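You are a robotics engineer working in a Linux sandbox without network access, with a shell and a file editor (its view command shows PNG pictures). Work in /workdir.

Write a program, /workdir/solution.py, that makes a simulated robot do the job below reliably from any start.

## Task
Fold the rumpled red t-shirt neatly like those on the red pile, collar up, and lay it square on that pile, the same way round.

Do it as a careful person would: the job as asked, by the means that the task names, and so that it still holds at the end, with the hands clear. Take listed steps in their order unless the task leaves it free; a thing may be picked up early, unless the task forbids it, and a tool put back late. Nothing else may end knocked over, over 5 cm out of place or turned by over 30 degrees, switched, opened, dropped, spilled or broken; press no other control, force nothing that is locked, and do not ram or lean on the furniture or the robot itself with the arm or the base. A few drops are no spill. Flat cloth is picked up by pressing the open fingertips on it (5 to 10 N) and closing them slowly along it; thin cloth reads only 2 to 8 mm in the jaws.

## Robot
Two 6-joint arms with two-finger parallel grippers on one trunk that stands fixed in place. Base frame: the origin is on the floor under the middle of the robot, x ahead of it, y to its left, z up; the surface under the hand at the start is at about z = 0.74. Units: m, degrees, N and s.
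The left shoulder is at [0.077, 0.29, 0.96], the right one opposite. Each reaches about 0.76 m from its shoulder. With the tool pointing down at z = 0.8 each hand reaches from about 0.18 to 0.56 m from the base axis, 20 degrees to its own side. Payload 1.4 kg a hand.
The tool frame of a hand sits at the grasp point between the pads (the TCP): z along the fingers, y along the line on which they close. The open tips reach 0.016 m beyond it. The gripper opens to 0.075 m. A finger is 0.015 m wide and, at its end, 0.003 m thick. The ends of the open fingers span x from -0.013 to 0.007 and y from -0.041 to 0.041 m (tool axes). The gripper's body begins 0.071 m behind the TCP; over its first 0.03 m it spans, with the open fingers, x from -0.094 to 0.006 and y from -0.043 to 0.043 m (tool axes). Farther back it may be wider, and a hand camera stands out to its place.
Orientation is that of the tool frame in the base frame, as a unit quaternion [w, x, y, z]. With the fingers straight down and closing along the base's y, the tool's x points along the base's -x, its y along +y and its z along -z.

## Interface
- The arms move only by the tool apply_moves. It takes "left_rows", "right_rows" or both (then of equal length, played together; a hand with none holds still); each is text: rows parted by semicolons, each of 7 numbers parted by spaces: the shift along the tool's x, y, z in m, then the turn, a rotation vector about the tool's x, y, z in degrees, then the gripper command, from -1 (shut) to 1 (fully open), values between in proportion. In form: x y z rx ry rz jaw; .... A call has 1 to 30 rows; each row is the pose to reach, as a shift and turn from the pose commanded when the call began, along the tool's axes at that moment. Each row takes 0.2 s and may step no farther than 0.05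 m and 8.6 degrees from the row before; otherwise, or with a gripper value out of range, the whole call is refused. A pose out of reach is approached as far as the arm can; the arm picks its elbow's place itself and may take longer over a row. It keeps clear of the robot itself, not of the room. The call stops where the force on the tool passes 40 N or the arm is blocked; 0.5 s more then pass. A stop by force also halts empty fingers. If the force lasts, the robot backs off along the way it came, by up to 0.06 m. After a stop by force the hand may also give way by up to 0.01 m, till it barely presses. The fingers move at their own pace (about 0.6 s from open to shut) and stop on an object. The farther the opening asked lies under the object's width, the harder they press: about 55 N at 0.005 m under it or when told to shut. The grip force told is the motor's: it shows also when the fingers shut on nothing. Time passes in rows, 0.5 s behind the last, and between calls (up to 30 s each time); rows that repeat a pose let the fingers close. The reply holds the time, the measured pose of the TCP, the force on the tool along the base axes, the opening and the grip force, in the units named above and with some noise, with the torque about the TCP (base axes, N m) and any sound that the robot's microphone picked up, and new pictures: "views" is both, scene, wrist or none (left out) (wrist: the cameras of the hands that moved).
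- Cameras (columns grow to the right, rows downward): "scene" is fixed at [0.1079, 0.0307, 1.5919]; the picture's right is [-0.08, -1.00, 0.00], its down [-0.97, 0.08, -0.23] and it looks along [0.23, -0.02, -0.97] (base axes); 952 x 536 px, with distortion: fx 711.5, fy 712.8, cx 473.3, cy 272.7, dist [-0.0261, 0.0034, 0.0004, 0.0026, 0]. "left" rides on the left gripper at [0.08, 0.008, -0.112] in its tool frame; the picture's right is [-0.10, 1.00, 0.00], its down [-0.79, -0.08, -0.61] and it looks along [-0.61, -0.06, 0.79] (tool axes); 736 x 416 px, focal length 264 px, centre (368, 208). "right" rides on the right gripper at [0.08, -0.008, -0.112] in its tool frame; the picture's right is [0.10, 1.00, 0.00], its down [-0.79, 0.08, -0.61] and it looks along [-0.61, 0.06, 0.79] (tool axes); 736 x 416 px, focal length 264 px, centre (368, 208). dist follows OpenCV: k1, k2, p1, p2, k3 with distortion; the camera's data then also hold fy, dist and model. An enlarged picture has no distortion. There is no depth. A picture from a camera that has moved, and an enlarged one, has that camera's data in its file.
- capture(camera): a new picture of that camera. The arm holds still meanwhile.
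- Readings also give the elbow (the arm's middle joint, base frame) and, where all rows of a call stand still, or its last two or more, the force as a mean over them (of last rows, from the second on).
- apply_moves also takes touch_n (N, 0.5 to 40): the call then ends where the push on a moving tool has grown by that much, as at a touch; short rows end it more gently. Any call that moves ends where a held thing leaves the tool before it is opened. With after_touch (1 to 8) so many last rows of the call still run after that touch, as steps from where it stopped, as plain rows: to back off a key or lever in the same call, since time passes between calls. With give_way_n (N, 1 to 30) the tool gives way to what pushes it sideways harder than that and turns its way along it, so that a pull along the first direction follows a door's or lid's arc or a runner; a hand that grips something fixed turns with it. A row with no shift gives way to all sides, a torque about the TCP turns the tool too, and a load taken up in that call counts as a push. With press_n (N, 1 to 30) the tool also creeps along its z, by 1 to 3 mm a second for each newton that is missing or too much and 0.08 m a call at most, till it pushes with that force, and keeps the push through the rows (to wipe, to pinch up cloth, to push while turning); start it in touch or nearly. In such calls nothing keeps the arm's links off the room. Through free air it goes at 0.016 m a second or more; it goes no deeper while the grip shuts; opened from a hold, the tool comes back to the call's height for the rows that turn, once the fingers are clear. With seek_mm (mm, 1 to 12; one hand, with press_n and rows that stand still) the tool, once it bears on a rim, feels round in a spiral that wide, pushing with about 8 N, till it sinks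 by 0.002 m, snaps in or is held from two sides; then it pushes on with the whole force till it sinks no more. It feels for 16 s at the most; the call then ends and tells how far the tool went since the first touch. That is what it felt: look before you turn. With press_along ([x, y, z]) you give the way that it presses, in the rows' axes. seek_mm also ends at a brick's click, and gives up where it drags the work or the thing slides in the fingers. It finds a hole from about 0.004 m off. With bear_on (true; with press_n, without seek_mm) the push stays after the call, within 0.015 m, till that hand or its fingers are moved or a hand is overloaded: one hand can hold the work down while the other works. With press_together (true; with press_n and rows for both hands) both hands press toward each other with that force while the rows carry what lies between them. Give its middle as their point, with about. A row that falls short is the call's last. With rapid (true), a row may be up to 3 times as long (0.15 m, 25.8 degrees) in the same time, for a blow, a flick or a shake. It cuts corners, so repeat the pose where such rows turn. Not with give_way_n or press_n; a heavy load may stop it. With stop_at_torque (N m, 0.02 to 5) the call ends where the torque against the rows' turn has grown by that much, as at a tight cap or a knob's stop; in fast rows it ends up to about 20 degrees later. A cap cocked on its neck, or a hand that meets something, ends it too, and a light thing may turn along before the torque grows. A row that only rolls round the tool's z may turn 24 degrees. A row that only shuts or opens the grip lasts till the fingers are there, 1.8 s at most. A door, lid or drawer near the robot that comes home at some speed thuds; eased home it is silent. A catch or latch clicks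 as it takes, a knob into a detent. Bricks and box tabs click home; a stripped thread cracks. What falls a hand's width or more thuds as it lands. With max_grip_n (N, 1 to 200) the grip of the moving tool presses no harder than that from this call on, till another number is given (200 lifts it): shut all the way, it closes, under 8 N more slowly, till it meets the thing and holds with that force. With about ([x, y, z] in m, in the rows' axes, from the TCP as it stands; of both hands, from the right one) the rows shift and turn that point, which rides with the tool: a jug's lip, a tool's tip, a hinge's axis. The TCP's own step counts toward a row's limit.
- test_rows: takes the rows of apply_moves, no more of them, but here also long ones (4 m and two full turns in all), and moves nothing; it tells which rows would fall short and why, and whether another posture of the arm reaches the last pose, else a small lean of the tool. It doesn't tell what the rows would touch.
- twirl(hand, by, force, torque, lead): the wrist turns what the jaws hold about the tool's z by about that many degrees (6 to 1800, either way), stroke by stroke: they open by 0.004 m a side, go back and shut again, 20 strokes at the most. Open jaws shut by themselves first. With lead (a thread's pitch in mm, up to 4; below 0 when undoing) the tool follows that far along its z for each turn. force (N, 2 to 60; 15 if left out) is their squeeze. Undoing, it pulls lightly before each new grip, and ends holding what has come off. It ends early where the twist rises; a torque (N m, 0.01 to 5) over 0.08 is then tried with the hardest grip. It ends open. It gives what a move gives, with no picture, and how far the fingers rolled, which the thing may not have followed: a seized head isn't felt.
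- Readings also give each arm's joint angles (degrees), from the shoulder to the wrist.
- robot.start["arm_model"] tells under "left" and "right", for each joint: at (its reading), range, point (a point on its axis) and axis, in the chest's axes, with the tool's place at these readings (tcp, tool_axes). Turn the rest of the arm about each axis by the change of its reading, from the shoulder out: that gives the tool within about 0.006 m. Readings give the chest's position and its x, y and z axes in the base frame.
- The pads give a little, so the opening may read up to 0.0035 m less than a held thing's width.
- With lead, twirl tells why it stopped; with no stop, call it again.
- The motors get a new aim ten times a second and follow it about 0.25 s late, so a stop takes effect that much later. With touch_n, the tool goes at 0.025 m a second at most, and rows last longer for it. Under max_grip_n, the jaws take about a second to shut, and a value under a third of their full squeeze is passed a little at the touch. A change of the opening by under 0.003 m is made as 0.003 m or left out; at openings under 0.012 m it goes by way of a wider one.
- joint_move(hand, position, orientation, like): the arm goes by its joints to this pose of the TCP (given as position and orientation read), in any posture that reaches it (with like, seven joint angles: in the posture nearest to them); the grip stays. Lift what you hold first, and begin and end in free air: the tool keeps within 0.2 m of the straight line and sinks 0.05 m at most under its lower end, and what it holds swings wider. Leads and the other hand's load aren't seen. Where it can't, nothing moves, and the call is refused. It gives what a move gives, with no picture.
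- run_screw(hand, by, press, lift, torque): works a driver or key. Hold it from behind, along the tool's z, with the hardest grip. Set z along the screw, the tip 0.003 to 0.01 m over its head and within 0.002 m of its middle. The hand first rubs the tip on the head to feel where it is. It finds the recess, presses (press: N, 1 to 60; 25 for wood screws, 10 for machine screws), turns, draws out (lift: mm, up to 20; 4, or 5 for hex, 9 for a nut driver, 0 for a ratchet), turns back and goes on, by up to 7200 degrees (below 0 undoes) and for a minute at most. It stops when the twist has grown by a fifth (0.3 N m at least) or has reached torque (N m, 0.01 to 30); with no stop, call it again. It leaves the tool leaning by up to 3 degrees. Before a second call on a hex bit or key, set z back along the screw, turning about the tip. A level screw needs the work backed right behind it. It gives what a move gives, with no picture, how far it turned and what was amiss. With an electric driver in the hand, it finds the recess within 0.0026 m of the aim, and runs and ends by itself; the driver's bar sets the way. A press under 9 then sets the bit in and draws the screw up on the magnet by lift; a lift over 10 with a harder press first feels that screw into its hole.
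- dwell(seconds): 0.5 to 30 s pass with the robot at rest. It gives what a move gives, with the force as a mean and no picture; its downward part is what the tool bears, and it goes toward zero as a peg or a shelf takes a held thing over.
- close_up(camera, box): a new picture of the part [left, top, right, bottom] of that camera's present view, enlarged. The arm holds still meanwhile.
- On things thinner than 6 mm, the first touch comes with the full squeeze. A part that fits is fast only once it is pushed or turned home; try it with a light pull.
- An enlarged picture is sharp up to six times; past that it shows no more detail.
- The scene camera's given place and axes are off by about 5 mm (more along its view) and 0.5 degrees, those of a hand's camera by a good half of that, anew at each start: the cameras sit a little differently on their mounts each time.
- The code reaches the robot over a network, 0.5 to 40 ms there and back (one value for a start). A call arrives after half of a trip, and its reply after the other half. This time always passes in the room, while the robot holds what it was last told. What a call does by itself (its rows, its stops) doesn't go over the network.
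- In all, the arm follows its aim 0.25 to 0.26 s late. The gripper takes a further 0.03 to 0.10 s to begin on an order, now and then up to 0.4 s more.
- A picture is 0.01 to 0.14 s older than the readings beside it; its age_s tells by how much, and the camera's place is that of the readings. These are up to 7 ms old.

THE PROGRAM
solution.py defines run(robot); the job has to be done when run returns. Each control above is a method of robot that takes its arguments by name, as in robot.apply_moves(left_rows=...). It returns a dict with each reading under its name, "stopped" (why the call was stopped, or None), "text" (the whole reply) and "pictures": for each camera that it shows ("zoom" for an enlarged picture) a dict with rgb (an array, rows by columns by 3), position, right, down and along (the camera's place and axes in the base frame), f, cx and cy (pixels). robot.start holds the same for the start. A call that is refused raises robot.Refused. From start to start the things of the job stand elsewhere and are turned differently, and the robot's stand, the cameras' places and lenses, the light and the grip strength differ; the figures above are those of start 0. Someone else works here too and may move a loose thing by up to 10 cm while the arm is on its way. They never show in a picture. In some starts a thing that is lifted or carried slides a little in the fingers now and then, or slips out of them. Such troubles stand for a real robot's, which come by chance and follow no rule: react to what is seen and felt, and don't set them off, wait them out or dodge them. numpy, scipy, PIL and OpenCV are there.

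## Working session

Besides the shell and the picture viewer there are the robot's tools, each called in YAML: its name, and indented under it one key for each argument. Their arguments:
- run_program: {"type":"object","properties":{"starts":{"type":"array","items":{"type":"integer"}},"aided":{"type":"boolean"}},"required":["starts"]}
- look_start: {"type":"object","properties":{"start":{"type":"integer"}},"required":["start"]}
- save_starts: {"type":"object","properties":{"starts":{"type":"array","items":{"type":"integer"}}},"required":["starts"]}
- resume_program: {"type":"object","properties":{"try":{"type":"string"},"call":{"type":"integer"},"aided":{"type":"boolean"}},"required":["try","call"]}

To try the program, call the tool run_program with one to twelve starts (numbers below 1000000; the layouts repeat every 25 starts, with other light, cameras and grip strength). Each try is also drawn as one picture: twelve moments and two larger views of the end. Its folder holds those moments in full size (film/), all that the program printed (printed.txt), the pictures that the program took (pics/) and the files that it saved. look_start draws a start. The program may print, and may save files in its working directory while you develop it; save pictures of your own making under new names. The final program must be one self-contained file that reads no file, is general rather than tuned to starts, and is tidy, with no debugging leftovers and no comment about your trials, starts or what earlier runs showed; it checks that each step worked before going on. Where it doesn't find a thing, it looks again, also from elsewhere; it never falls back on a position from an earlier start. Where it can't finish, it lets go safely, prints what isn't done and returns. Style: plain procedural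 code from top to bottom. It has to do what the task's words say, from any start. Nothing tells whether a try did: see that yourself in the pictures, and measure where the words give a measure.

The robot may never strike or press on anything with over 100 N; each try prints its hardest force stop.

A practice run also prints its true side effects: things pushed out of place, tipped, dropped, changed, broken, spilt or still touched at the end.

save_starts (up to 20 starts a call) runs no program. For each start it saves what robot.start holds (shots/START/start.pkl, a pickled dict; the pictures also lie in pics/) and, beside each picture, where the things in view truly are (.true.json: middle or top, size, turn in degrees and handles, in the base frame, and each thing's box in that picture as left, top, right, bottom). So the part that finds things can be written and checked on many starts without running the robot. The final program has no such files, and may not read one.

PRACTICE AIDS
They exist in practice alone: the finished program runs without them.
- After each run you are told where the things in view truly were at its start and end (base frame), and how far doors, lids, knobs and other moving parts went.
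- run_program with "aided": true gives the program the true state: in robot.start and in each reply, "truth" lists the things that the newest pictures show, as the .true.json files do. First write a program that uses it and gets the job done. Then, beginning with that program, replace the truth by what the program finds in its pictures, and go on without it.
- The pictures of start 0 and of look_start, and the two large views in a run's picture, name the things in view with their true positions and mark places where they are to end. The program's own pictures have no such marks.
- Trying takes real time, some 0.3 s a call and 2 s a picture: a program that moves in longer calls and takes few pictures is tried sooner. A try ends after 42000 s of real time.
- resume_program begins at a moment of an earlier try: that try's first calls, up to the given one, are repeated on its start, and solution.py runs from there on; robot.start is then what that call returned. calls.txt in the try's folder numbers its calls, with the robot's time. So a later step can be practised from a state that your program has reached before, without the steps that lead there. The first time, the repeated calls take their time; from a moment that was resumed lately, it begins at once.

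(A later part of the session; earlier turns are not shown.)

```bash
cd /workdir && ls && wc -l src/* && cat src/a_head* src/b_arm* src/c_move*
```

```text
dev
pics
runs
shots
solution.py
src
start0
  105 src/a_head.py
  125 src/b_arm.py
  147 src/c_move.py
  162 src/d_see.py
  176 src/e_find.py
  182 src/f_plan.py
  206 src/g_steps.py
 1103 total
"""Folds the rumpled t-shirt like those on the pile and lays it on that pile.

The shirt is opened and smoothed by hanging it from both hands and drawing it onto the table: by its
cuffs, then by its hem. Hung from one fold line and laid down to and fro, it becomes a strip with
both sides turned under. Lifted across its middle, the strip doubles, and so it is laid on the pile.
Every step is chosen from a fresh look at the shirt, so a step that fails is made good.
"""
import cv2
import numpy as np
from scipy.spatial import cKDTree
from scipy.spatial.transform import Rotation

# The robot. A pose is: fingertip x, y, z, yaw, lean toward x, lean toward y, opening.
HANDS = ("left", "right")
SIDE = {"left": 1, "right": -1}
BASE = {"left": np.array([0.06, 0.3, 0.96]), "right": np.array([0.06, -0.3, 0.96])}
JOINT_LOW = np.array([-148, -88, 20, -88, 2, -118])
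JOINT_HIGH = np.array([173, 118, 175, 88, 178, 118])
RADII = np.array([0.015, 0.035, 0.06, 0.025, 0.04, 0.04, 0.05, 0.045, 0.055, 0.065, 0.05])
TIP = 0.017
EMPTY_JAWS = 0.0012
TWO_LAYERS = 0.0028
FOUR_LAYERS = 0.0057
PARKS = {"left": (0.2, 0.56), "right": (0.14, -0.58)}
TURNS = np.arange(-3, 4) * 0.75
LEANS = np.array([(x, y) for x in range(-80, 81, 10) for y in range(-80, 81, 10) if np.hypot(x, y) < 87], float)

# The table and the shirts. Places on a shirt are reckoned from the hull of its printed boat.
TABLE = 0.74
TABLE_SIZE = np.array([0.55, 0.9])
PILE_TO_TABLE_MIDDLE = (0.06, 0.3)
PILE_HEIGHT = 0.042
FOLDED_SIZE = np.array([0.229, 0.189])
HULL_TO_MIDDLE = 0.08
PRINT_AREA = 0.0036

# Ways to lay down cloth that hangs from both hands, reckoned from where the hands end: (toward the
# cloth, to the left). A path's places are: toward the cloth, height, and how much higher one hand is.
BY_CORNERS = {"span": 0.37, "path": [(0.325, 0.4, 0.04), (0.28, 0.32, 0.04), (0.1, 0.125, 0.02), (0, 0.03, -0.02)],
              "covers": [(-0.03, 0.2), (-0.01, -0.18), (0.1, -0.18), (0.22, 0.19), (0.22, -0.1), (0.35, 0)]}
BY_CUFFS = {"span": 0.42, "path": [(0.33, 0.36, 0), (0.31, 0.29, 0), (0.08, 0.09, 0), (0, 0.02, 0)],
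            "covers": [(q, k * t) for q, t in ((-0.06, 0.05), (-0.04, 0.21), (0.05, 0.22), (0.17, 0.16), (0.3, 0.15)) for k in (1, -1)]}
BY_HEM = {"span": 0.29, "path": [(0.435, 0.44, 0), (0.415, 0.395, 0), (0.21, 0.21, 0), (0.06, 0.06, 0), (0, 0.014, 0)],
          "covers": [(q, k * t) for q, t in ((0, 0.14), (0.12, 0.16), (0.25, 0.2), (0.35, 0.18), (0.4, 0.06)) for k in (1, -1)]}
TO_AND_FRO = {"span": 0.38, "path": [(-0.005, 0.345, 0), (0.18, 0.167, 0.03), (0.16, 0.155, 0.03), (0.035, 0.045, 0), (0, 0.018, 0)],
              "covers": [(q, t) for q in (-0.02, 0.18) for t in (-0.22, -0.1, 0, 0.1, 0.22)]}
ONTO_PILE = [(0.115, 0.275), (0.11, 0.24), (0.027, 0.18), (-0.058, 0.095), (-0.093, 0.06)]

# Charts are views from straight above, in which each cell holds what is seen there.
CELL = 0.002
GRID = np.stack(np.meshgrid(np.arange(0.1, 0.95, CELL), np.arange(-0.8, 0.8, CELL), indexing="ij"), -1)
UNSEEN, OTHER, BLUE, PALE, RED = range(5)

state = {}
import os, re, time, pickle  # dbg
np.set_printoptions(precision=3, suppress=True, linewidth=200)  # dbg
T0 = time.time()  # dbg
def dbg(*a): print(f"[{time.time()-T0:.0f}|{state['reply'].get('time_s')}]", *a, file=open("log.txt", "a"))  # dbg
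def which(): return int(re.search(r"start(\d+)", os.getcwd()).group(1))  # dbg
def V(name): return {**dict(inset=0.028, openings=[0.06, 0.06], more=0), **VARIANTS.get(which() // 100, {})}[name]  # dbg
VARIANTS = {4: dict(inset=0.02), 5: dict(openings=[0.075]), 6: dict(inset=0.038)}  # dbg
def keep(name, **k): state["kept"] = state.get("kept", 0) + 1; pickle.dump(dict(k, state={a: b for a, b in state.items() if a != "robot"}), open(f"k{state['kept']:02d}_{name}.pkl", "wb"))  # dbg


# ---------------------------------------------------------------- plane geometry

def unit(v):
    v = np.asarray(v, float)
    return v / (length(v)[..., None] + 1e-12)


def length(v):
    return np.sqrt(np.einsum("...i,...i", v, v))


def way(angle):
    return np.stack([np.cos(np.radians(angle)), np.sin(np.radians(angle))], -1)


def heading(v):
    return np.degrees(np.arctan2(v[..., 1], v[..., 0]))


def wrap(angle, period=360):
    return (angle + period / 2) % period - period / 2


def into(frame, points):
    """Points as (ahead, to the left) in a frame, which is (x, y, heading)."""
    return (points - frame[:2]) @ way([frame[2], frame[2] + 90]).T


def out_of(frame, points):
    return frame[:2] + np.asarray(points) @ way([frame[2], frame[2] + 90])


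def inside(frame, size, points):
    """How far the points lie inside the rectangle of that size around the frame."""
    margins = size / 2 - np.abs(into(frame, points))
    return np.minimum(margins[..., 0], margins[..., 1])


def bearing(hand, point):
    return heading(point[..., :2] - BASE[hand][:2])


# ---------------------------------------------------------------- the arms' postures

def tool_axes(poses):
    angles = np.radians(np.atleast_2d(poses)[:, 3:6])
    zero = np.zeros(len(angles))
    lean = Rotation.from_rotvec(np.c_[angles[:, 2], -angles[:, 1], zero])
    yaw = Rotation.from_rotvec(np.c_[zero, zero, angles[:, 0]])
    return lean.as_matrix() @ yaw.as_matrix() * [-1, 1, -1]


def measured(hand):
    reply = state["reply"]
    axes = Rotation.from_quat(np.roll(reply[hand + "_orientation"], -1)).as_matrix()
    lean = unit(axes[:2, 2]) * np.degrees(np.arccos(np.clip(-axes[2, 2], -1, 1)))
    pose = np.r_[reply[hand + "_position"] + TIP * axes[:, 2], 0, lean, reply[hand + "_width"]]
    yaw = -heading((tool_axes(pose)[0].T @ axes)[:, 0])
    pose[3] = bearing(hand, pose) + wrap(yaw - bearing(hand, pose))
    return pose


def arm_shape(hand, poses):
    """The room left in the joints, as a length, and the centres of balls that cover hand and arm."""
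    poses = np.atleast_2d(poses)
    axes, tip, up = tool_axes(poses), poses[:, :3], np.array([0, 0, 1.0])
    wrist = tip - axes @ [0.044, 0, 0.1665 + TIP]
    out = unit((wrist - BASE[hand]) * [1, 1, 0])
    across = np.cross(up, out)
    pitch = np.arctan2((axes[:, :, 2] * out).sum(1), axes[:, 2, 2]) % (2 * np.pi)
    link = out * np.sin(pitch)[:, None] + up * np.cos(pitch)[:, None]
    motor = np.cross(link, across)
    shoulder, knuckle = BASE[hand] + 0.02 * out, wrist - 0.0738 * link
    span = length(knuckle - shoulder)
    bend = np.arccos(np.clip((span**2 - 0.264**2 - 0.2522**2) / (2 * 0.264 * 0.2522), -1, 1))
    swing = np.arctan2(((knuckle - shoulder) * out).sum(1), knuckle[:, 2] - shoulder[:, 2])
    swing -= np.arctan2(0.2522 * np.sin(bend), 0.264 + 0.2522 * np.cos(bend))
    elbow = shoulder + 0.264 * (out * np.sin(swing)[:, None] + up * np.cos(swing)[:, None])
    roll = np.arctan2(-(axes[:, :, 1] * motor).sum(1), -(axes[:, :, 0] * motor).sum(1))
    joints = np.degrees(np.c_[-SIDE[hand] * np.arctan2(out[:, 1], out[:, 0]), swing, bend + 0.24,
                              pitch - swing - bend - 0.24, np.arccos((axes[:, :, 2] * across).sum(1)), roll])
    slack = np.minimum(np.minimum(joints - JOINT_LOW, JOINT_HIGH - joints).min(1) / 500, 0.512 - span)
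    balls = [tip + axes @ p for p in ([0, 0, -0.015], [-0.02, 0, -0.06], [-0.044, 0, -0.105], [0.08, 0, -0.133])]
    balls += [wrist, wrist + 0.062 * motor] + [knuckle + k * (elbow - knuckle) for k in (0, 0.33, 0.66, 1)]
    return slack, np.stack(balls + [(elbow + shoulder) / 2], 1)


def from_wall(points):
    """How far points lie before the wall behind the table. Till the table is found, the arms stay near."""
    if "table" not in state:
        return 0.62 - points[..., 0]
    return TABLE_SIZE[0] / 2 - (points[..., :2] - state["table"][:2]) @ way(state["table"][2])


def clearance(hand, poses):
    """How far each pose is from a joint's end, the wall, the table, the pile and the robot's own body."""
    slack, balls = arm_shape(hand, poses)
    wall = from_wall(balls) - RADII - 0.015
    trunk = length(np.maximum(np.abs(balls) - [0.163, 0.42, 0.85], 0)) - RADII
    table = balls[:, 2:, 2] - TABLE - RADII[2:] * 0.8
    if "pile" in state:
        beside = np.maximum(-inside(state["pile"], FOLDED_SIZE, balls[:, 2:, :2] - state["offset"]), 0)
        table = np.minimum(table, np.hypot(beside, balls[:, 2:, 2] - TABLE - PILE_HEIGHT) - RADII[2:])
    post = balls[:, :6] - BASE[hand]
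    post[..., 2] = np.maximum(post[..., 2] - 0.2, 0)
    post = length(post) - RADII[:6] - 0.055
    return np.minimum(slack, np.concatenate([wall, trunk, table, post], 1).min(1))


def arms_apart(left, right):
    """The gaps between two arms, given as their balls."""
    return (length(left[..., :, None, :] - right[..., None, :, :]) - RADII - RADII[:, None]).min((-2, -1))


def leaned(hand, poses, room=0.004):
    """The poses, each with the least further lean that makes it reachable."""
    further = np.arange(-60, 96, 5.0)
    tries = np.repeat(poses[:, None], len(further), 1)
    tries[..., 4:6] += further[:, None] * way(bearing(hand, poses))[:, None]
    found = clearance(hand, tries.reshape(-1, 7)).reshape(len(poses), -1)
    return tries[np.arange(len(poses)), np.argmax(np.minimum(found, room) - np.abs(further) * 2e-5, 1)]


def postures(hand, wish, level, before, give):
    """Poses at the wished fingertip place, with their costs. Level ones set both fingertips down at once.

    However a hand leans, its jaws are to close across the wished yaw, give or take so many degrees.
    """
    usual = bearing(hand, wish) if before is None else before[hand][3]
    wish = np.r_[wish[:3], usual + wrap(wish[3] - usual), wish[4:]]
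    yaws = wish[3] + give * TURNS
    leans = np.arange(-35, 41, 5.0)[:, None] * way(yaws)[:, None] if level else np.tile(LEANS, (len(yaws), 1, 1))
    poses = np.tile(wish, (*leans.shape[:2], 1))
    poses[..., 3], poses[..., 4:6] = yaws[:, None], leans
    poses = poses.reshape(-1, 7)
    cost = length((poses - wish)[:, 3:6] / [give, 35, 35]) ** 2
    askew = poses[:, 3] - heading(poses[:, 4:6])
    roll = wrap(heading(way(askew) * np.c_[np.cos(np.radians(length(poses[:, 4:6]))), np.ones(len(poses))]) - askew)
    poses[:, 3] += roll
    cost += (roll / 40) ** 2 + np.maximum(0.015 - clearance(hand, poses), 0) * 1500
    cost += np.maximum(np.abs(poses[:, 3] - bearing(hand, wish)) - 120, 0)
    if before is not None:
        cost += length((poses - before[hand])[:, 4:6] / 70) ** 2
    best = np.argsort(cost)[:70]
    return poses[best], cost[best]


def stance(wishes, level=False, before=None, give=20):
    """Reachable poses for one hand or both, as like the wished ones as may be, and how awkward they are."""
    found = {hand: postures(hand, wish, level, before, give) for hand, wish in wishes.items()}
    if len(found) == 1:
        return {hand: poses[0] for hand, (poses, _) in found.items()}, min(cost[0] for _, cost in found.values())
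    (left, left_cost), (right, right_cost) = found["left"], found["right"]
    gap = arms_apart(arm_shape("left", left)[1][:, None], arm_shape("right", right)[1])
    cost = left_cost[:, None] + right_cost + np.maximum(0.015 - gap, 0) * 1500
    i, j = np.unravel_index(np.argmin(cost), cost.shape)
    return {"left": left[i], "right": right[j]}, cost[i, j]


def stances(all_wishes, give=20):
    """The legs of a move through these wishes, with postures that follow smoothly on one another."""
    legs = [present()]
    for wishes in all_wishes:
        legs.append(dict(stance(wishes, before=legs[-1], give=give)[0], step=0.04))
    return legs[1:]


# ---------------------------------------------------------------- moving

def play(paths, rapid=False):
    """Sends the hands along their paths, a pose a row. Tells whether they got to the end."""
    for hand, path in paths.items():  # dbg
        if clearance(hand, path).min() < 0: dbg("!! tight", hand, path[clearance(hand, path).argmin()], clearance(hand, path).min().round(3))  # dbg
    if least_gap(paths) < 0.003: dbg("!! arms", least_gap(paths).round(3))  # dbg
    for first in range(0, len(next(iter(paths.values()))), 30):
        rows = {}
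        for hand, path in paths.items():
            part = np.vstack([state[hand], path[first:first + 30]])
            axes = tool_axes(part)
            tcp = part[:, :3] - TIP * axes[:, :, 2]
            turn = np.degrees(Rotation.from_matrix(axes[0].T @ axes).as_rotvec())
            numbers = np.c_[(tcp - tcp[0]) @ axes[0], turn, np.clip(part[:, 6] / 0.0375 - 1, -1, 1)]
            rows[hand + "_rows"] = ";".join(" ".join(f"{v:.5f}" for v in row) for row in numbers[1:])
        reply = state["reply"] = state["robot"].apply_moves(rapid=rapid, **rows)
        cut_short = reply["stopped"] or "out of reach" in reply["text"]
        for hand, path in paths.items():
            end = path[first:first + 30][-1]
            state[hand] = np.r_[measured(hand)[:6], state[hand][6]] if cut_short else end
        dbg("   ", *[f"|{h[0]} {measured(h)[:3]} {measured(h)[3:6].round()} e={((measured(h) - state[h])[:3] * 1000).round()} F={reply[h + '_contact_force']} w={reply[h + '_width']}" for h in paths], [l for l in reply["text"].split("\n") if l and not l.startswith(("time_s", "left_", "right_", "chest", "left joints", "right joints"))] or "")  # dbg
        if cut_short:
            return False
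    return True


def route(legs):
    """Cuts legs into rows. A leg maps hands to their next poses, and may give the "step" of a row."""
    paths = {hand: [state[hand]] for hand in HANDS if any(hand in leg for leg in legs)}
    limits = []
    for leg in legs:
        step = leg.get("step", 0.044)
        turn = 7.5 * max(step / 0.044, 1)
        ways = {hand: leg.get(hand, path[-1]) - path[-1] for hand, path in paths.items()}
        count = int(max(max(length(w[:3]) / step, length(w[3:6]) / turn) for w in ways.values()) + 0.99) or 1
        limits += [1.1 * turn] * count
        for hand, path in paths.items():
            path.extend(leaned(hand, path[-1] + np.outer(np.arange(1, count + 1) / count, ways[hand])))
    turns = [Rotation.from_matrix(tool_axes(path)) for path in paths.values()]
    parts = (np.degrees(np.max([(t[:-1].inv() * t[1:]).magnitude() for t in turns], 0)) // limits + 1).astype(int)
    times = np.concatenate([k + np.arange(1, n + 1) / n for k, n in enumerate(parts)])
    return {hand: np.stack([np.interp(times, np.arange(len(path)), column) for column in np.transpose(path)], 1)
            for hand, path in paths.items()}


def least_gap(paths):
    return arms_apart(*[arm_shape(hand, paths.get(hand, state[hand]))[1] for hand in HANDS]).min()


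def move(*legs):
    return play(route(legs))


def pose_at(point, height, yaw, opening=0.0, lean=(0, 0)):
    """A pose over a place on the charts, which lie a little off from where the hands reckon they are."""
    if inside(state["pile"], FOLDED_SIZE, point) > -0.03 and height > 0:
        height = max(height, PILE_HEIGHT + 0.018)
    return np.r_[point + state["offset"], TABLE + height, yaw, lean, opening]


def raised(poses, by, opening=None):
    return {hand: np.r_[p[:2], p[2] + by, p[3:6], p[6] if opening is None else opening] for hand, p in poses.items()}


def present(hands=HANDS):
    return {hand: state[hand] for hand in hands}


def travel(goals, first=()):
    """Swings empty hands round their shoulders to the goals, clear above all that lies on the table."""
    legs = [{} for _ in range(4)]
    for hand, goal in goals.items():
        ends = np.array([first[-1].get(hand, state[hand]) if first else state[hand], goal])
        radii, angles = length(ends[:, :2] - BASE[hand][:2]), bearing(hand, ends)
        far = length(ends[1, :2] - ends[0, :2]) > 0.06
        for leg, share, least in zip(legs, (0, 0.33, 0.67, 1), (0.1, 0.15, 0.15, 0.1)):
            blend = np.array([1 - share, share])
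            leg[hand] = blend @ ends
            leg[hand][:3] = *(BASE[hand][:2] + blend @ radii * way(blend @ angles)), max(leg[hand][2], TABLE + least * far)
    found = []
    for order in ([HANDS], [["left"], ["right"]], [["right"], ["left"]])[:2 * len(goals) - 1]:
        swing = [dict({h: leg[h] for h in hands if h in leg}, step=0.075) for hands in order for leg in legs]
        found.append(route([*first, *swing, goals]))
        if least_gap(found[-1]) > 0.003:
            break
    return play(max(found, key=lambda paths: round(least_gap(paths), 3)), rapid=True)


def park(first=()):
    """Takes both arms out of the scene camera's view of the table."""
    goals = {}
    for hand in HANDS:
        place = np.array(PARKS[hand])
        if length(state[hand][:2] - place) > 0.02:
            roll = np.clip(state[hand][3] - bearing(hand, place), -70, 70)
            goals[hand] = np.r_[place, TABLE + 0.22, bearing(hand, place) + roll, 0, 0, 0.035]
    if goals and not travel(goals, first):
        for hand in goals:
            travel({hand: goals[hand]})
    for hand in goals:
        if length((measured(hand) - state[hand])[:6] / [1, 1, 1, 300, 300, 300]) > 0.007:
            dbg("!! resync", hand, measured(hand) - state[hand])  # dbg
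            state[hand] = np.r_[measured(hand)[:6], state[hand][6]]


def let_go():
    """Opens the fingers a little where they are, draws them out of the cloth and parks the arms."""
    shut = present([hand for hand in HANDS if state[hand][6] == 0])
    legs = [raised(shut, by, 0.028) for by in (0.003, 0.006, 0.055) if shut]
    for hand in shut:
        legs[-1][hand][:2] -= 0.04 * tool_axes(shut[hand])[0, :2, 2]
    park(legs)


def holds(hand):
    return state[hand][6] == 0 and EMPTY_JAWS < state["reply"][hand + "_width"] < 0.02


def pinch(goals, force):
    """Presses the open fingertips on the cloth at the goals and shuts them along it."""
    if not move(raised(goals, 0.024), dict(raised(goals, 0.002), step=0.0075)):
        return
    for _ in range(5):
        pushes = {h: state["reply"][h + "_contact_force"][2] + 1500 * (measured(h) - state[h])[2] for h in goals}
        deeper = {h: state[h] - np.eye(7)[2] * np.clip((force - pushes[h]) / 2500, 0.002, 0.005) for h in goals if pushes[h] < force}
        if not deeper or not move(deeper):
            break
    shut = raised(present(goals), -0.001, 0)
    for pose in shut.values():
        pose[:2] -= 0.002 * way(pose[3])
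    move(shut, shut, raised(shut, 0.002))
    if any(state["reply"][hand + "_width"] > 0.009 for hand in goals):
        move(present(goals))


def tauten(most):
    """Draws the hands apart till the cloth between them holds them back, and gives their distance."""
    while True:
        across = (state["left"] - state["right"])[:3]
        span = length((measured("left") - measured("right"))[:3])
        if length(across) - span > 0.009 or length(across) > most:
            return span
        if not move({hand: state[hand] + np.r_[SIDE[hand] * 0.01 * unit(across), 0, 0, 0, 0] for hand in HANDS}):
            return span
```

```bash
cd /workdir && cat src/d_see* src/e_find*
```

```text
# ---------------------------------------------------------------- pictures

def disc(radius):
    return cv2.getStructuringElement(cv2.MORPH_ELLIPSE, (2 * radius + 1, 2 * radius + 1))


def grown(mask, radius):
    return cv2.dilate(mask.astype(np.uint8), disc(radius)) > 0


def shrunk(mask, radius):
    return cv2.erode(mask.astype(np.uint8), disc(radius), borderValue=0) > 0


def patches(mask, least_area):
    """The connected parts of a chart's mask with their holes filled, the largest first."""
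    borders = cv2.findContours(mask.astype(np.uint8), cv2.RETR_EXTERNAL, cv2.CHAIN_APPROX_SIMPLE)[0]
    borders = sorted((b for b in borders if cv2.contourArea(b) * CELL**2 > least_area), key=cv2.contourArea)
    return [cv2.fillPoly(np.zeros(mask.shape, np.uint8), [b], 1) > 0 for b in borders[::-1]]


def area(mask):
    return np.count_nonzero(mask) * CELL**2


def value_at(chart, points):
    cells = np.clip(np.rint((points - GRID[0, 0]) / CELL).astype(int), 0, np.array(chart.shape) - 1)
    return chart[cells[..., 0], cells[..., 1]]


def camera_axes(picture):
    return np.array([picture["right"], picture["down"], picture["along"]])


def project(picture, points):
    """The column, row and depth at which points appear in a picture."""
    x, y, depth = np.moveaxis(((points - picture["position"]) @ camera_axes(picture).T).astype(np.float32), -1, 0)
    x, y = (np.clip(v / np.maximum(depth, 1e-4), -2, 2) for v in (x, y))
    k1, k2, p1, p2, k3 = picture.get("dist", np.zeros(5))
    r = x * x + y * y
    gain = 1 + r * (k1 + r * (k2 + r * k3))
    x, y = x * gain + 2 * p1 * x * y + p2 * (r + 2 * x * x), y * gain + p1 * (r + 2 * y * y) + 2 * p2 * x * y
    return picture["f"] * x + picture["cx"], picture.get("fy", picture["f"]) * y + picture["cy"], depth


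def from_above(picture, image, height):
    """An image of the picture's size, charted as if all in it lay at that height over the table."""
    columns, rows, _ = project(picture, np.dstack([GRID, np.full(GRID.shape[:2], TABLE + height)]))
    return cv2.remap(image, columns.astype(np.float32), rows.astype(np.float32), cv2.INTER_NEAREST)


def behind_gripper(column, row, opening):
    """By how many pixels a place in a hand's picture lies within the outline of its own gripper."""
    halves = np.array([-150, 14, 52, 90, 160]) + opening * np.array([-900, 950, 1350, 1700, 700])
    return np.minimum(np.interp(row, [0, 160, 225, 285, 310], halves) - np.abs(column - 368), row - 160)


def sort_colours(picture, camera):
    """What each pixel shows. The shirt's front is red; its back and its sleeves are pale."""
    red, green, blue = np.moveaxis(np.log(cv2.GaussianBlur(picture["rgb"].astype(np.float32), (0, 0), 1) + 4), -1, 0)
    redness = red - green - 0.55 * (green - blue)
    kinds = np.full(red.shape, OTHER, np.uint8)
    cloth = redness > 0.2 + np.maximum(green - blue - 0.4, 0) + 0.5 * np.maximum(3.4 - red, 0)
    if cloth.any():
        kinds[cloth] = PALE
        kinds[cloth & (cv2.blur(redness, (3, 3)) > 0.72 * np.percentile(redness[cloth], 70))] = RED
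    kinds[blue - green > 0.03] = BLUE
    for hand in HANDS:
        if hand == camera:
            kinds[behind_gripper(*np.indices(kinds.shape)[::-1], state["reply"][hand + "_width"]) > 0] = UNSEEN
            continue
        for column, row, depth, radius in zip(*project(picture, arm_shape(hand, measured(hand))[1][0]), RADII):
            if depth > 0.08:
                cv2.circle(kinds, (int(column), int(row)), int(picture["f"] * (radius + 0.012) / depth), UNSEEN, -1)
    return kinds


def take_picture(camera):
    picture = dict(state["robot"].capture(camera=camera)["pictures"][camera])
    picture["kinds"] = sort_colours(picture, camera)
    if camera == "scene": state["scene"] = {k: v for k, v in picture.items() if k not in ("rgb", "kinds")}  # dbg
    return picture


def chart_of(picture, height=0.006):
    return from_above(picture, picture["kinds"], height)


def overlook(hand, frame, size):
    """A pose from which the hand's camera sees a rectangle on the table, from as nearly above it as it can."""
    place, view, focal = state["mounts"][hand]
    leans = LEANS[length(LEANS) < 65]
    yaws = bearing(hand, frame) + np.arange(-105, 106, 15)
    poses = np.array([(0, 0, 0, yaw, *lean, 0) for yaw in yaws for lean in leans])
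    axes = tool_axes(poses)
    marks = out_of(frame, [size * (i, j) for i in np.linspace(-0.5, 0.5, 5) for j in np.linspace(-0.5, 0.5, 5)])
    found = []
    for back, height in ((0, 0.42), (0.07, 0.42), (0.14, 0.4), (0.21, 0.38)):
        eye = np.r_[out_of(frame, [-back, 0]), TABLE + height]
        x, y, depth = np.moveaxis((np.c_[marks, np.full(len(marks), TABLE + 0.04)] - eye) @ axes @ view.T, -1, 0)
        column, row = 368 + focal * x / np.maximum(depth, 0.01), 208 + focal * y / np.maximum(depth, 0.01)
        free = np.min([-behind_gripper(column, row, 0), row, 416 - row, 350 - np.abs(column - 368)], (0, 2))
        poses[:, :3] = eye - axes @ place
        cost = np.maximum(22 - free, 0) / 5 + np.maximum(0.015 - clearance(hand, poses), 0) * 2000 + back * 15
        cost += length(poses[:, 4:6]) / 60 + np.abs(poses[:, 3] - state[hand][3]) / 200
        found.append((cost.min(), poses[cost.argmin()].copy()))
    return min(found, key=lambda f: f[0])[1]


def edges(mask, seen):
    """The (row, column) places along a mask's edge where both sides are seen, and the way outward at each."""
    soft = cv2.GaussianBlur(mask.astype(np.float32), (0, 0), 1.2)
    at = np.nonzero((soft > 0.5) & ~shrunk(soft > 0.5, 1) & shrunk(seen, 5))
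    outward = -unit(np.stack([slope[at] for slope in np.gradient(soft)], -1))
    return np.stack(at, -1) + outward / 2, outward


def corrected(picture, tip, error):
    """A hand's picture with its camera turned about the fingertips and shifted."""
    turn = Rotation.from_rotvec(error[3:]).as_matrix()
    axes = {name: turn @ picture[name] for name in ("right", "down", "along")}
    return dict(picture, position=tip + turn @ (picture["position"] - tip) + error[:3], **axes)


def landing(picture, pixels):
    """Where the rays through (row, column) places meet cloth that lies on the table."""
    slopes = (pixels[:, ::-1] - [picture["cx"], picture["cy"]]) / picture["f"]
    rays = np.c_[slopes, np.ones(len(slopes))] @ camera_axes(picture)
    return picture["position"][:2] + rays[:, :2] * (picture["position"][2] - TABLE - 0.006) / np.maximum(-rays[:, 2:], 0.01)


def register(hand, picture, chart):
    """Fits the cloth's edges in a hand's picture to the chart: the hand's error, and the share of edges that fit."""
    cells, normals = edges(chart >= PALE, chart != UNSEEN)
    marks = GRID[0, 0] + cells * CELL
    pixels, outward = edges(picture["kinds"] >= PALE, picture["kinds"] != UNSEEN)
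    tip, eye = measured(hand)[:3], picture["position"]
    spots = landing(picture, pixels)
    steep = length(spots - eye[:2]) < 2.5 * (eye[2] - TABLE)
    chosen = np.flatnonzero(steep & (inside(state["pile"], FOLDED_SIZE, spots) < -0.06))[::2]
    expected, spread = np.r_[-state["offset"], 0, 0, 0, 0], np.array([state["doubt"]] * 2 + [0.004] + [0.05] * 3)
    if len(chosen) < 30 or len(marks) < 30:
        return expected, 0
    pixels, outward, error = pixels[chosen], outward[chosen], expected
    tree = cKDTree(np.c_[marks, 0.02 * normals])
    for gate in np.geomspace(0.03, 0.004, 14):
        spots = landing(corrected(picture, tip, error), pixels)
        steps = landing(corrected(picture, tip, error), pixels + outward) - spots
        nearest = tree.query(np.c_[spots, 0.02 * unit(steps)])[1]
        normal, miss = normals[nearest], spots - marks[nearest]
        charted = value_at(chart, spots) != UNSEEN
        slant = np.abs((normal * (spots - eye[:2])).sum(1)) / (eye[2] - TABLE)
        weight = charted * np.sqrt(np.minimum(length(steps), 0.002) / 0.01) / (0.0015 + 0.004 * slant + 0.01 * length(spots - tip[:2]))
        weight /= 1 + (length(miss) / gate) ** 2
        moved = [landing(corrected(picture, tip, error + 1e-4 * e), pixels) - spots for e in np.eye(6)]
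        slopes = (np.array(moved) * normal).sum(-1).T / 1e-4
        system = np.vstack([slopes * weight[:, None], np.diag(1 / spread)])
        wanted = np.r_[-(miss * normal).sum(1) * weight, (expected - error) / spread]
        error = error + np.linalg.lstsq(system, wanted, rcond=None)[0]
    return error, np.count_nonzero(charted & (length(miss) < 0.005 + 0.006 * slant)) / max(np.count_nonzero(charted), 30)


# ---------------------------------------------------------------- the pile and the table

def find_print(chart, garment):
    """The frame of the boat on a garment, at its hull and headed for the collar, and how much of it shows."""
    hulls = patches(garment & (chart == BLUE), 0.0003)
    if not hulls:
        return None, 0
    hull = GRID[hulls[0]]
    white = GRID[garment & (chart == OTHER)] - hull.mean(0)
    white = white[length(white) < 0.09]
    if len(white) < 150:
        return None, 0
    up = np.linalg.eigh(np.cov(hull.T))[1][:, 0]
    up *= np.sign(up @ white.mean(0))
    return np.r_[hull.mean(0), heading(up)], (len(hull) + len(white)) * CELL**2 / PRINT_AREA


def find_pile(picture):
    """The frame of the pile's top shirt as a picture shows it, or None."""
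    chart = chart_of(picture, PILE_HEIGHT)
    near = length(GRID - state["pile"][:2]) < 0.22 if "pile" in state else True
    for patch in patches((chart >= PALE) & near, 0.012):
        boat, shown = find_print(chart, patch)
        if shown > 0.75 and area(patch) < 0.055:
            return np.r_[out_of(boat, [HULL_TO_MIDDLE, 0]), boat[2]]
    return None


def feel_for_pile():
    """Looks at the pile's print from just above it, and gives its middle as the hands reckon places."""
    pile = state["pile"]
    middle = pile[:2] + state["offset"]
    for _ in range(3):
        wish = np.r_[middle - 0.035 * way(pile[2]), TABLE + PILE_HEIGHT + 0.045, pile[2], 0, 0, 0]
        travel(stance({"right": wish})[0])
        chart = chart_of(take_picture("right"), PILE_HEIGHT)
        hulls = patches((chart == BLUE) & (length(GRID - middle + HULL_TO_MIDDLE * way(pile[2])) < 0.1), 0.0002)
        if not hulls:
            break
        guess, middle = middle, GRID[hulls[0]].mean(0) + HULL_TO_MIDDLE * way(pile[2])
        dbg("pile felt", guess, middle, area(hulls[0]), (chart[grown(hulls[0], 2)] == UNSEEN).any())  # dbg
        if not (chart[grown(hulls[0], 2)] == UNSEEN).any():
            break
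    return middle


def search_pile(scene):
    """Looks with the hands' cameras at places beside the shirt that the scene camera misses."""
    chart = chart_of(scene)
    cloth = patches(chart >= PALE, 0.012)
    centre = GRID[cloth[0] if cloth else chart != UNSEEN].mean(0)
    places = [centre + reach * way(angle) for angle, reach in ((-90, 0.3), (0, 0), (-45, 0.3), (90, 0.3), (45, 0.3))]
    for place in sorted(places, key=lambda p: (chart[length(GRID - p) < 0.16] != UNSEEN).all()):
        hand = "left" if place[1] > 0.1 else "right"
        travel({hand: overlook(hand, np.r_[place, bearing(hand, place)], np.array([0.26, 0.3]))})
        pile = find_pile(take_picture(hand))
        dbg("search", place, pile)  # dbg
        if pile is not None:
            return pile
        park()
    return None


def find_table(scene, guess):
    """Fits the table's outline, which is brighter than what surrounds it, near a guess."""
    bright = np.log(cv2.GaussianBlur(scene["rgb"].astype(np.float32), (0, 0), 1.5)[..., :2].mean(-1) + 20)
    chart = chart_of(scene, 0)
    usable = shrunk((chart != UNSEEN) & (chart != RED), 6) & (GRID[..., 0] > 0.195)
    slopes = np.stack(np.gradient(from_above(scene, bright, 0)), -1)
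    usable &= length(slopes) > 0.008
    places, slopes = GRID[usable], slopes[usable] / np.maximum(length(slopes[usable]), 0.03)[:, None]
    shifts = np.arange(-0.14, 0.14, 0.004)
    found = []
    for angle in guess[2] + np.arange(-9, 9.1, 0.5):
        frame = np.r_[guess[:2], angle]
        at, rise = into(frame, places), slopes @ way([angle, angle + 90]).T
        score, shift = 0, np.zeros(2)
        for axis in (0, 1):
            votes = -60 * np.abs(shifts[1:] - 0.002)
            for side in (1, -1):
                weights = np.maximum(-side * rise[:, axis] - np.abs(rise[:, 1 - axis]), 0)
                weights *= np.abs(at[:, 1 - axis]) < TABLE_SIZE[1 - axis] / 2
                counts = np.histogram(at[:, axis] - side * TABLE_SIZE[axis] / 2, shifts, weights=weights)[0]
                votes = votes + np.convolve(counts, [0.25, 0.5, 0.25], "same")
            score, shift[axis] = score + votes.max(), shifts[votes.argmax()] + 0.002
        found.append((score, np.r_[out_of(frame, shift), angle]))
    return max(found, key=lambda f: f[0])[1]


def survey():
    """Finds the pile and the table that it lies on."""
    park()
    scene = take_picture("scene")
    pile = seen_from_above = find_pile(scene)
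    if pile is None:
        pile = search_pile(scene)
    if pile is None:
        return False
    state["pile"] = pile
    state["table"] = find_table(scene, np.r_[out_of(pile, PILE_TO_TABLE_MIDDLE), pile[2]])
    if seen_from_above is None:
        pile[2] = state["table"][2]
        pile[:2] = feel_for_pile()
    in_view = from_above(scene, np.ones(scene["kinds"].shape, np.uint8), 0)
    state["in view"] = CELL * (cv2.distanceTransform(in_view, cv2.DIST_L2, 3) - cv2.distanceTransform(1 - in_view, cv2.DIST_L2, 3))
    dbg("pile", pile, "table", state["table"], into(state["table"], pile[:2]))  # dbg
    return True


# ---------------------------------------------------------------- the shirt

def chart_beside_pile(picture):
    """A chart of the table in which the pile, and what it hides, counts as unseen."""
    chart, eye = chart_of(picture), picture["position"]
    for height in (0, PILE_HEIGHT):
        on_sight_line = GRID + (eye[:2] - GRID) * height / (eye[2] - TABLE)
        chart[inside(state["pile"], FOLDED_SIZE, on_sight_line) > -0.012] = UNSEEN
    return chart


def look():
    """Charts the shirt with the arms out of the way. A hand's camera adds what the scene camera misses."""
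    park()
    scene = take_picture("scene")
    pile = find_pile(scene)
    if pile is not None and length((pile - state["pile"]) / [1, 1, 200]) < 0.14:
        state["pile"] = pile
    chart = chart_beside_pile(scene)
    on_table = inside(state["table"], TABLE_SIZE, GRID)
    for looks in range(3):
        found = patches(grown(shrunk((chart >= BLUE) & (on_table > -0.02), 1), 1) & grown(chart >= PALE, 8), 0.012)
        hidden = (chart == UNSEEN) & (on_table > 0.01) & (inside(state["pile"], FOLDED_SIZE, GRID) < -0.05)
        missing = GRID[hidden & grown(found[0], 2)] if found else GRID[shrunk(hidden, 25) & (GRID[..., 0] > 0.2)]
        if len(missing) < 50 or looks == 2:
            break
        place = missing[length(missing - missing[0]) < 0.35].mean(0)
        hand = "left" if place[1] > 0 else "right"
        travel({hand: overlook(hand, np.r_[place, bearing(hand, place)], np.array([0.22, 0.22]))})
        picture = take_picture(hand)
        error, fit = register(hand, picture, chart)
        dbg("filled in", hand, place, error[:3], np.degrees(error[3:]).round(1), round(fit, 2))  # dbg
        chart = np.where(chart == UNSEEN, chart_beside_pile(corrected(picture, measured(hand)[:3], error)), chart)
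    keep("look", chart=chart, mask=found[0] if found else None)  # dbg
    return describe(chart, found[0]) if found else None


def section(places, axis, at):
    """Where places begin and end along the line on which the coordinate of that axis has this value."""
    on_line = places[np.abs(places[:, axis] - at) < 0.003, 1 - axis]
    return np.array([on_line.min() - 0.001, on_line.max() + 0.001]) if len(on_line) else np.zeros(2)


def describe(chart, mask):
    """The shirt's outline and pale parts. Where its front shows, also its frame: the hull, the way to the neck."""
    pale = [GRID[patch] for patch in patches(grown(shrunk(mask & (chart == PALE), 2), 2), 0.0002)]
    shirt = {"chart": chart, "mask": mask, "points": GRID[mask], "pale": pale, "frame": None, "neck": None}
    boat, shown = find_print(chart, mask)
    if shown < 0.45:
        return shirt
    necks = [part for part in pale if length(into(boat, part.mean(0)) - [0.16, 0]) < 0.05 and len(part) < 1000]
    if necks:
        shirt["neck"] = necks[0].mean(0)
        shirt["pale"] = [part for part in pale if part is not necks[0]]
    return dict(shirt, frame=boat)


def straightened(shirt, stations):
    """A frame along the middle of the shirt's outline at these distances ahead of the hull, and the shirt in it."""
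    frame = shirt["frame"]
    for _ in range(2):
        places = into(frame, shirt["points"])
        slope, aside = np.polyfit(stations, [section(places, 0, at).mean() for at in stations], 1)
        frame = np.r_[out_of(frame, [0, aside]), frame[2] + np.degrees(np.arctan(slope))]
    return frame, into(frame, shirt["points"])
```

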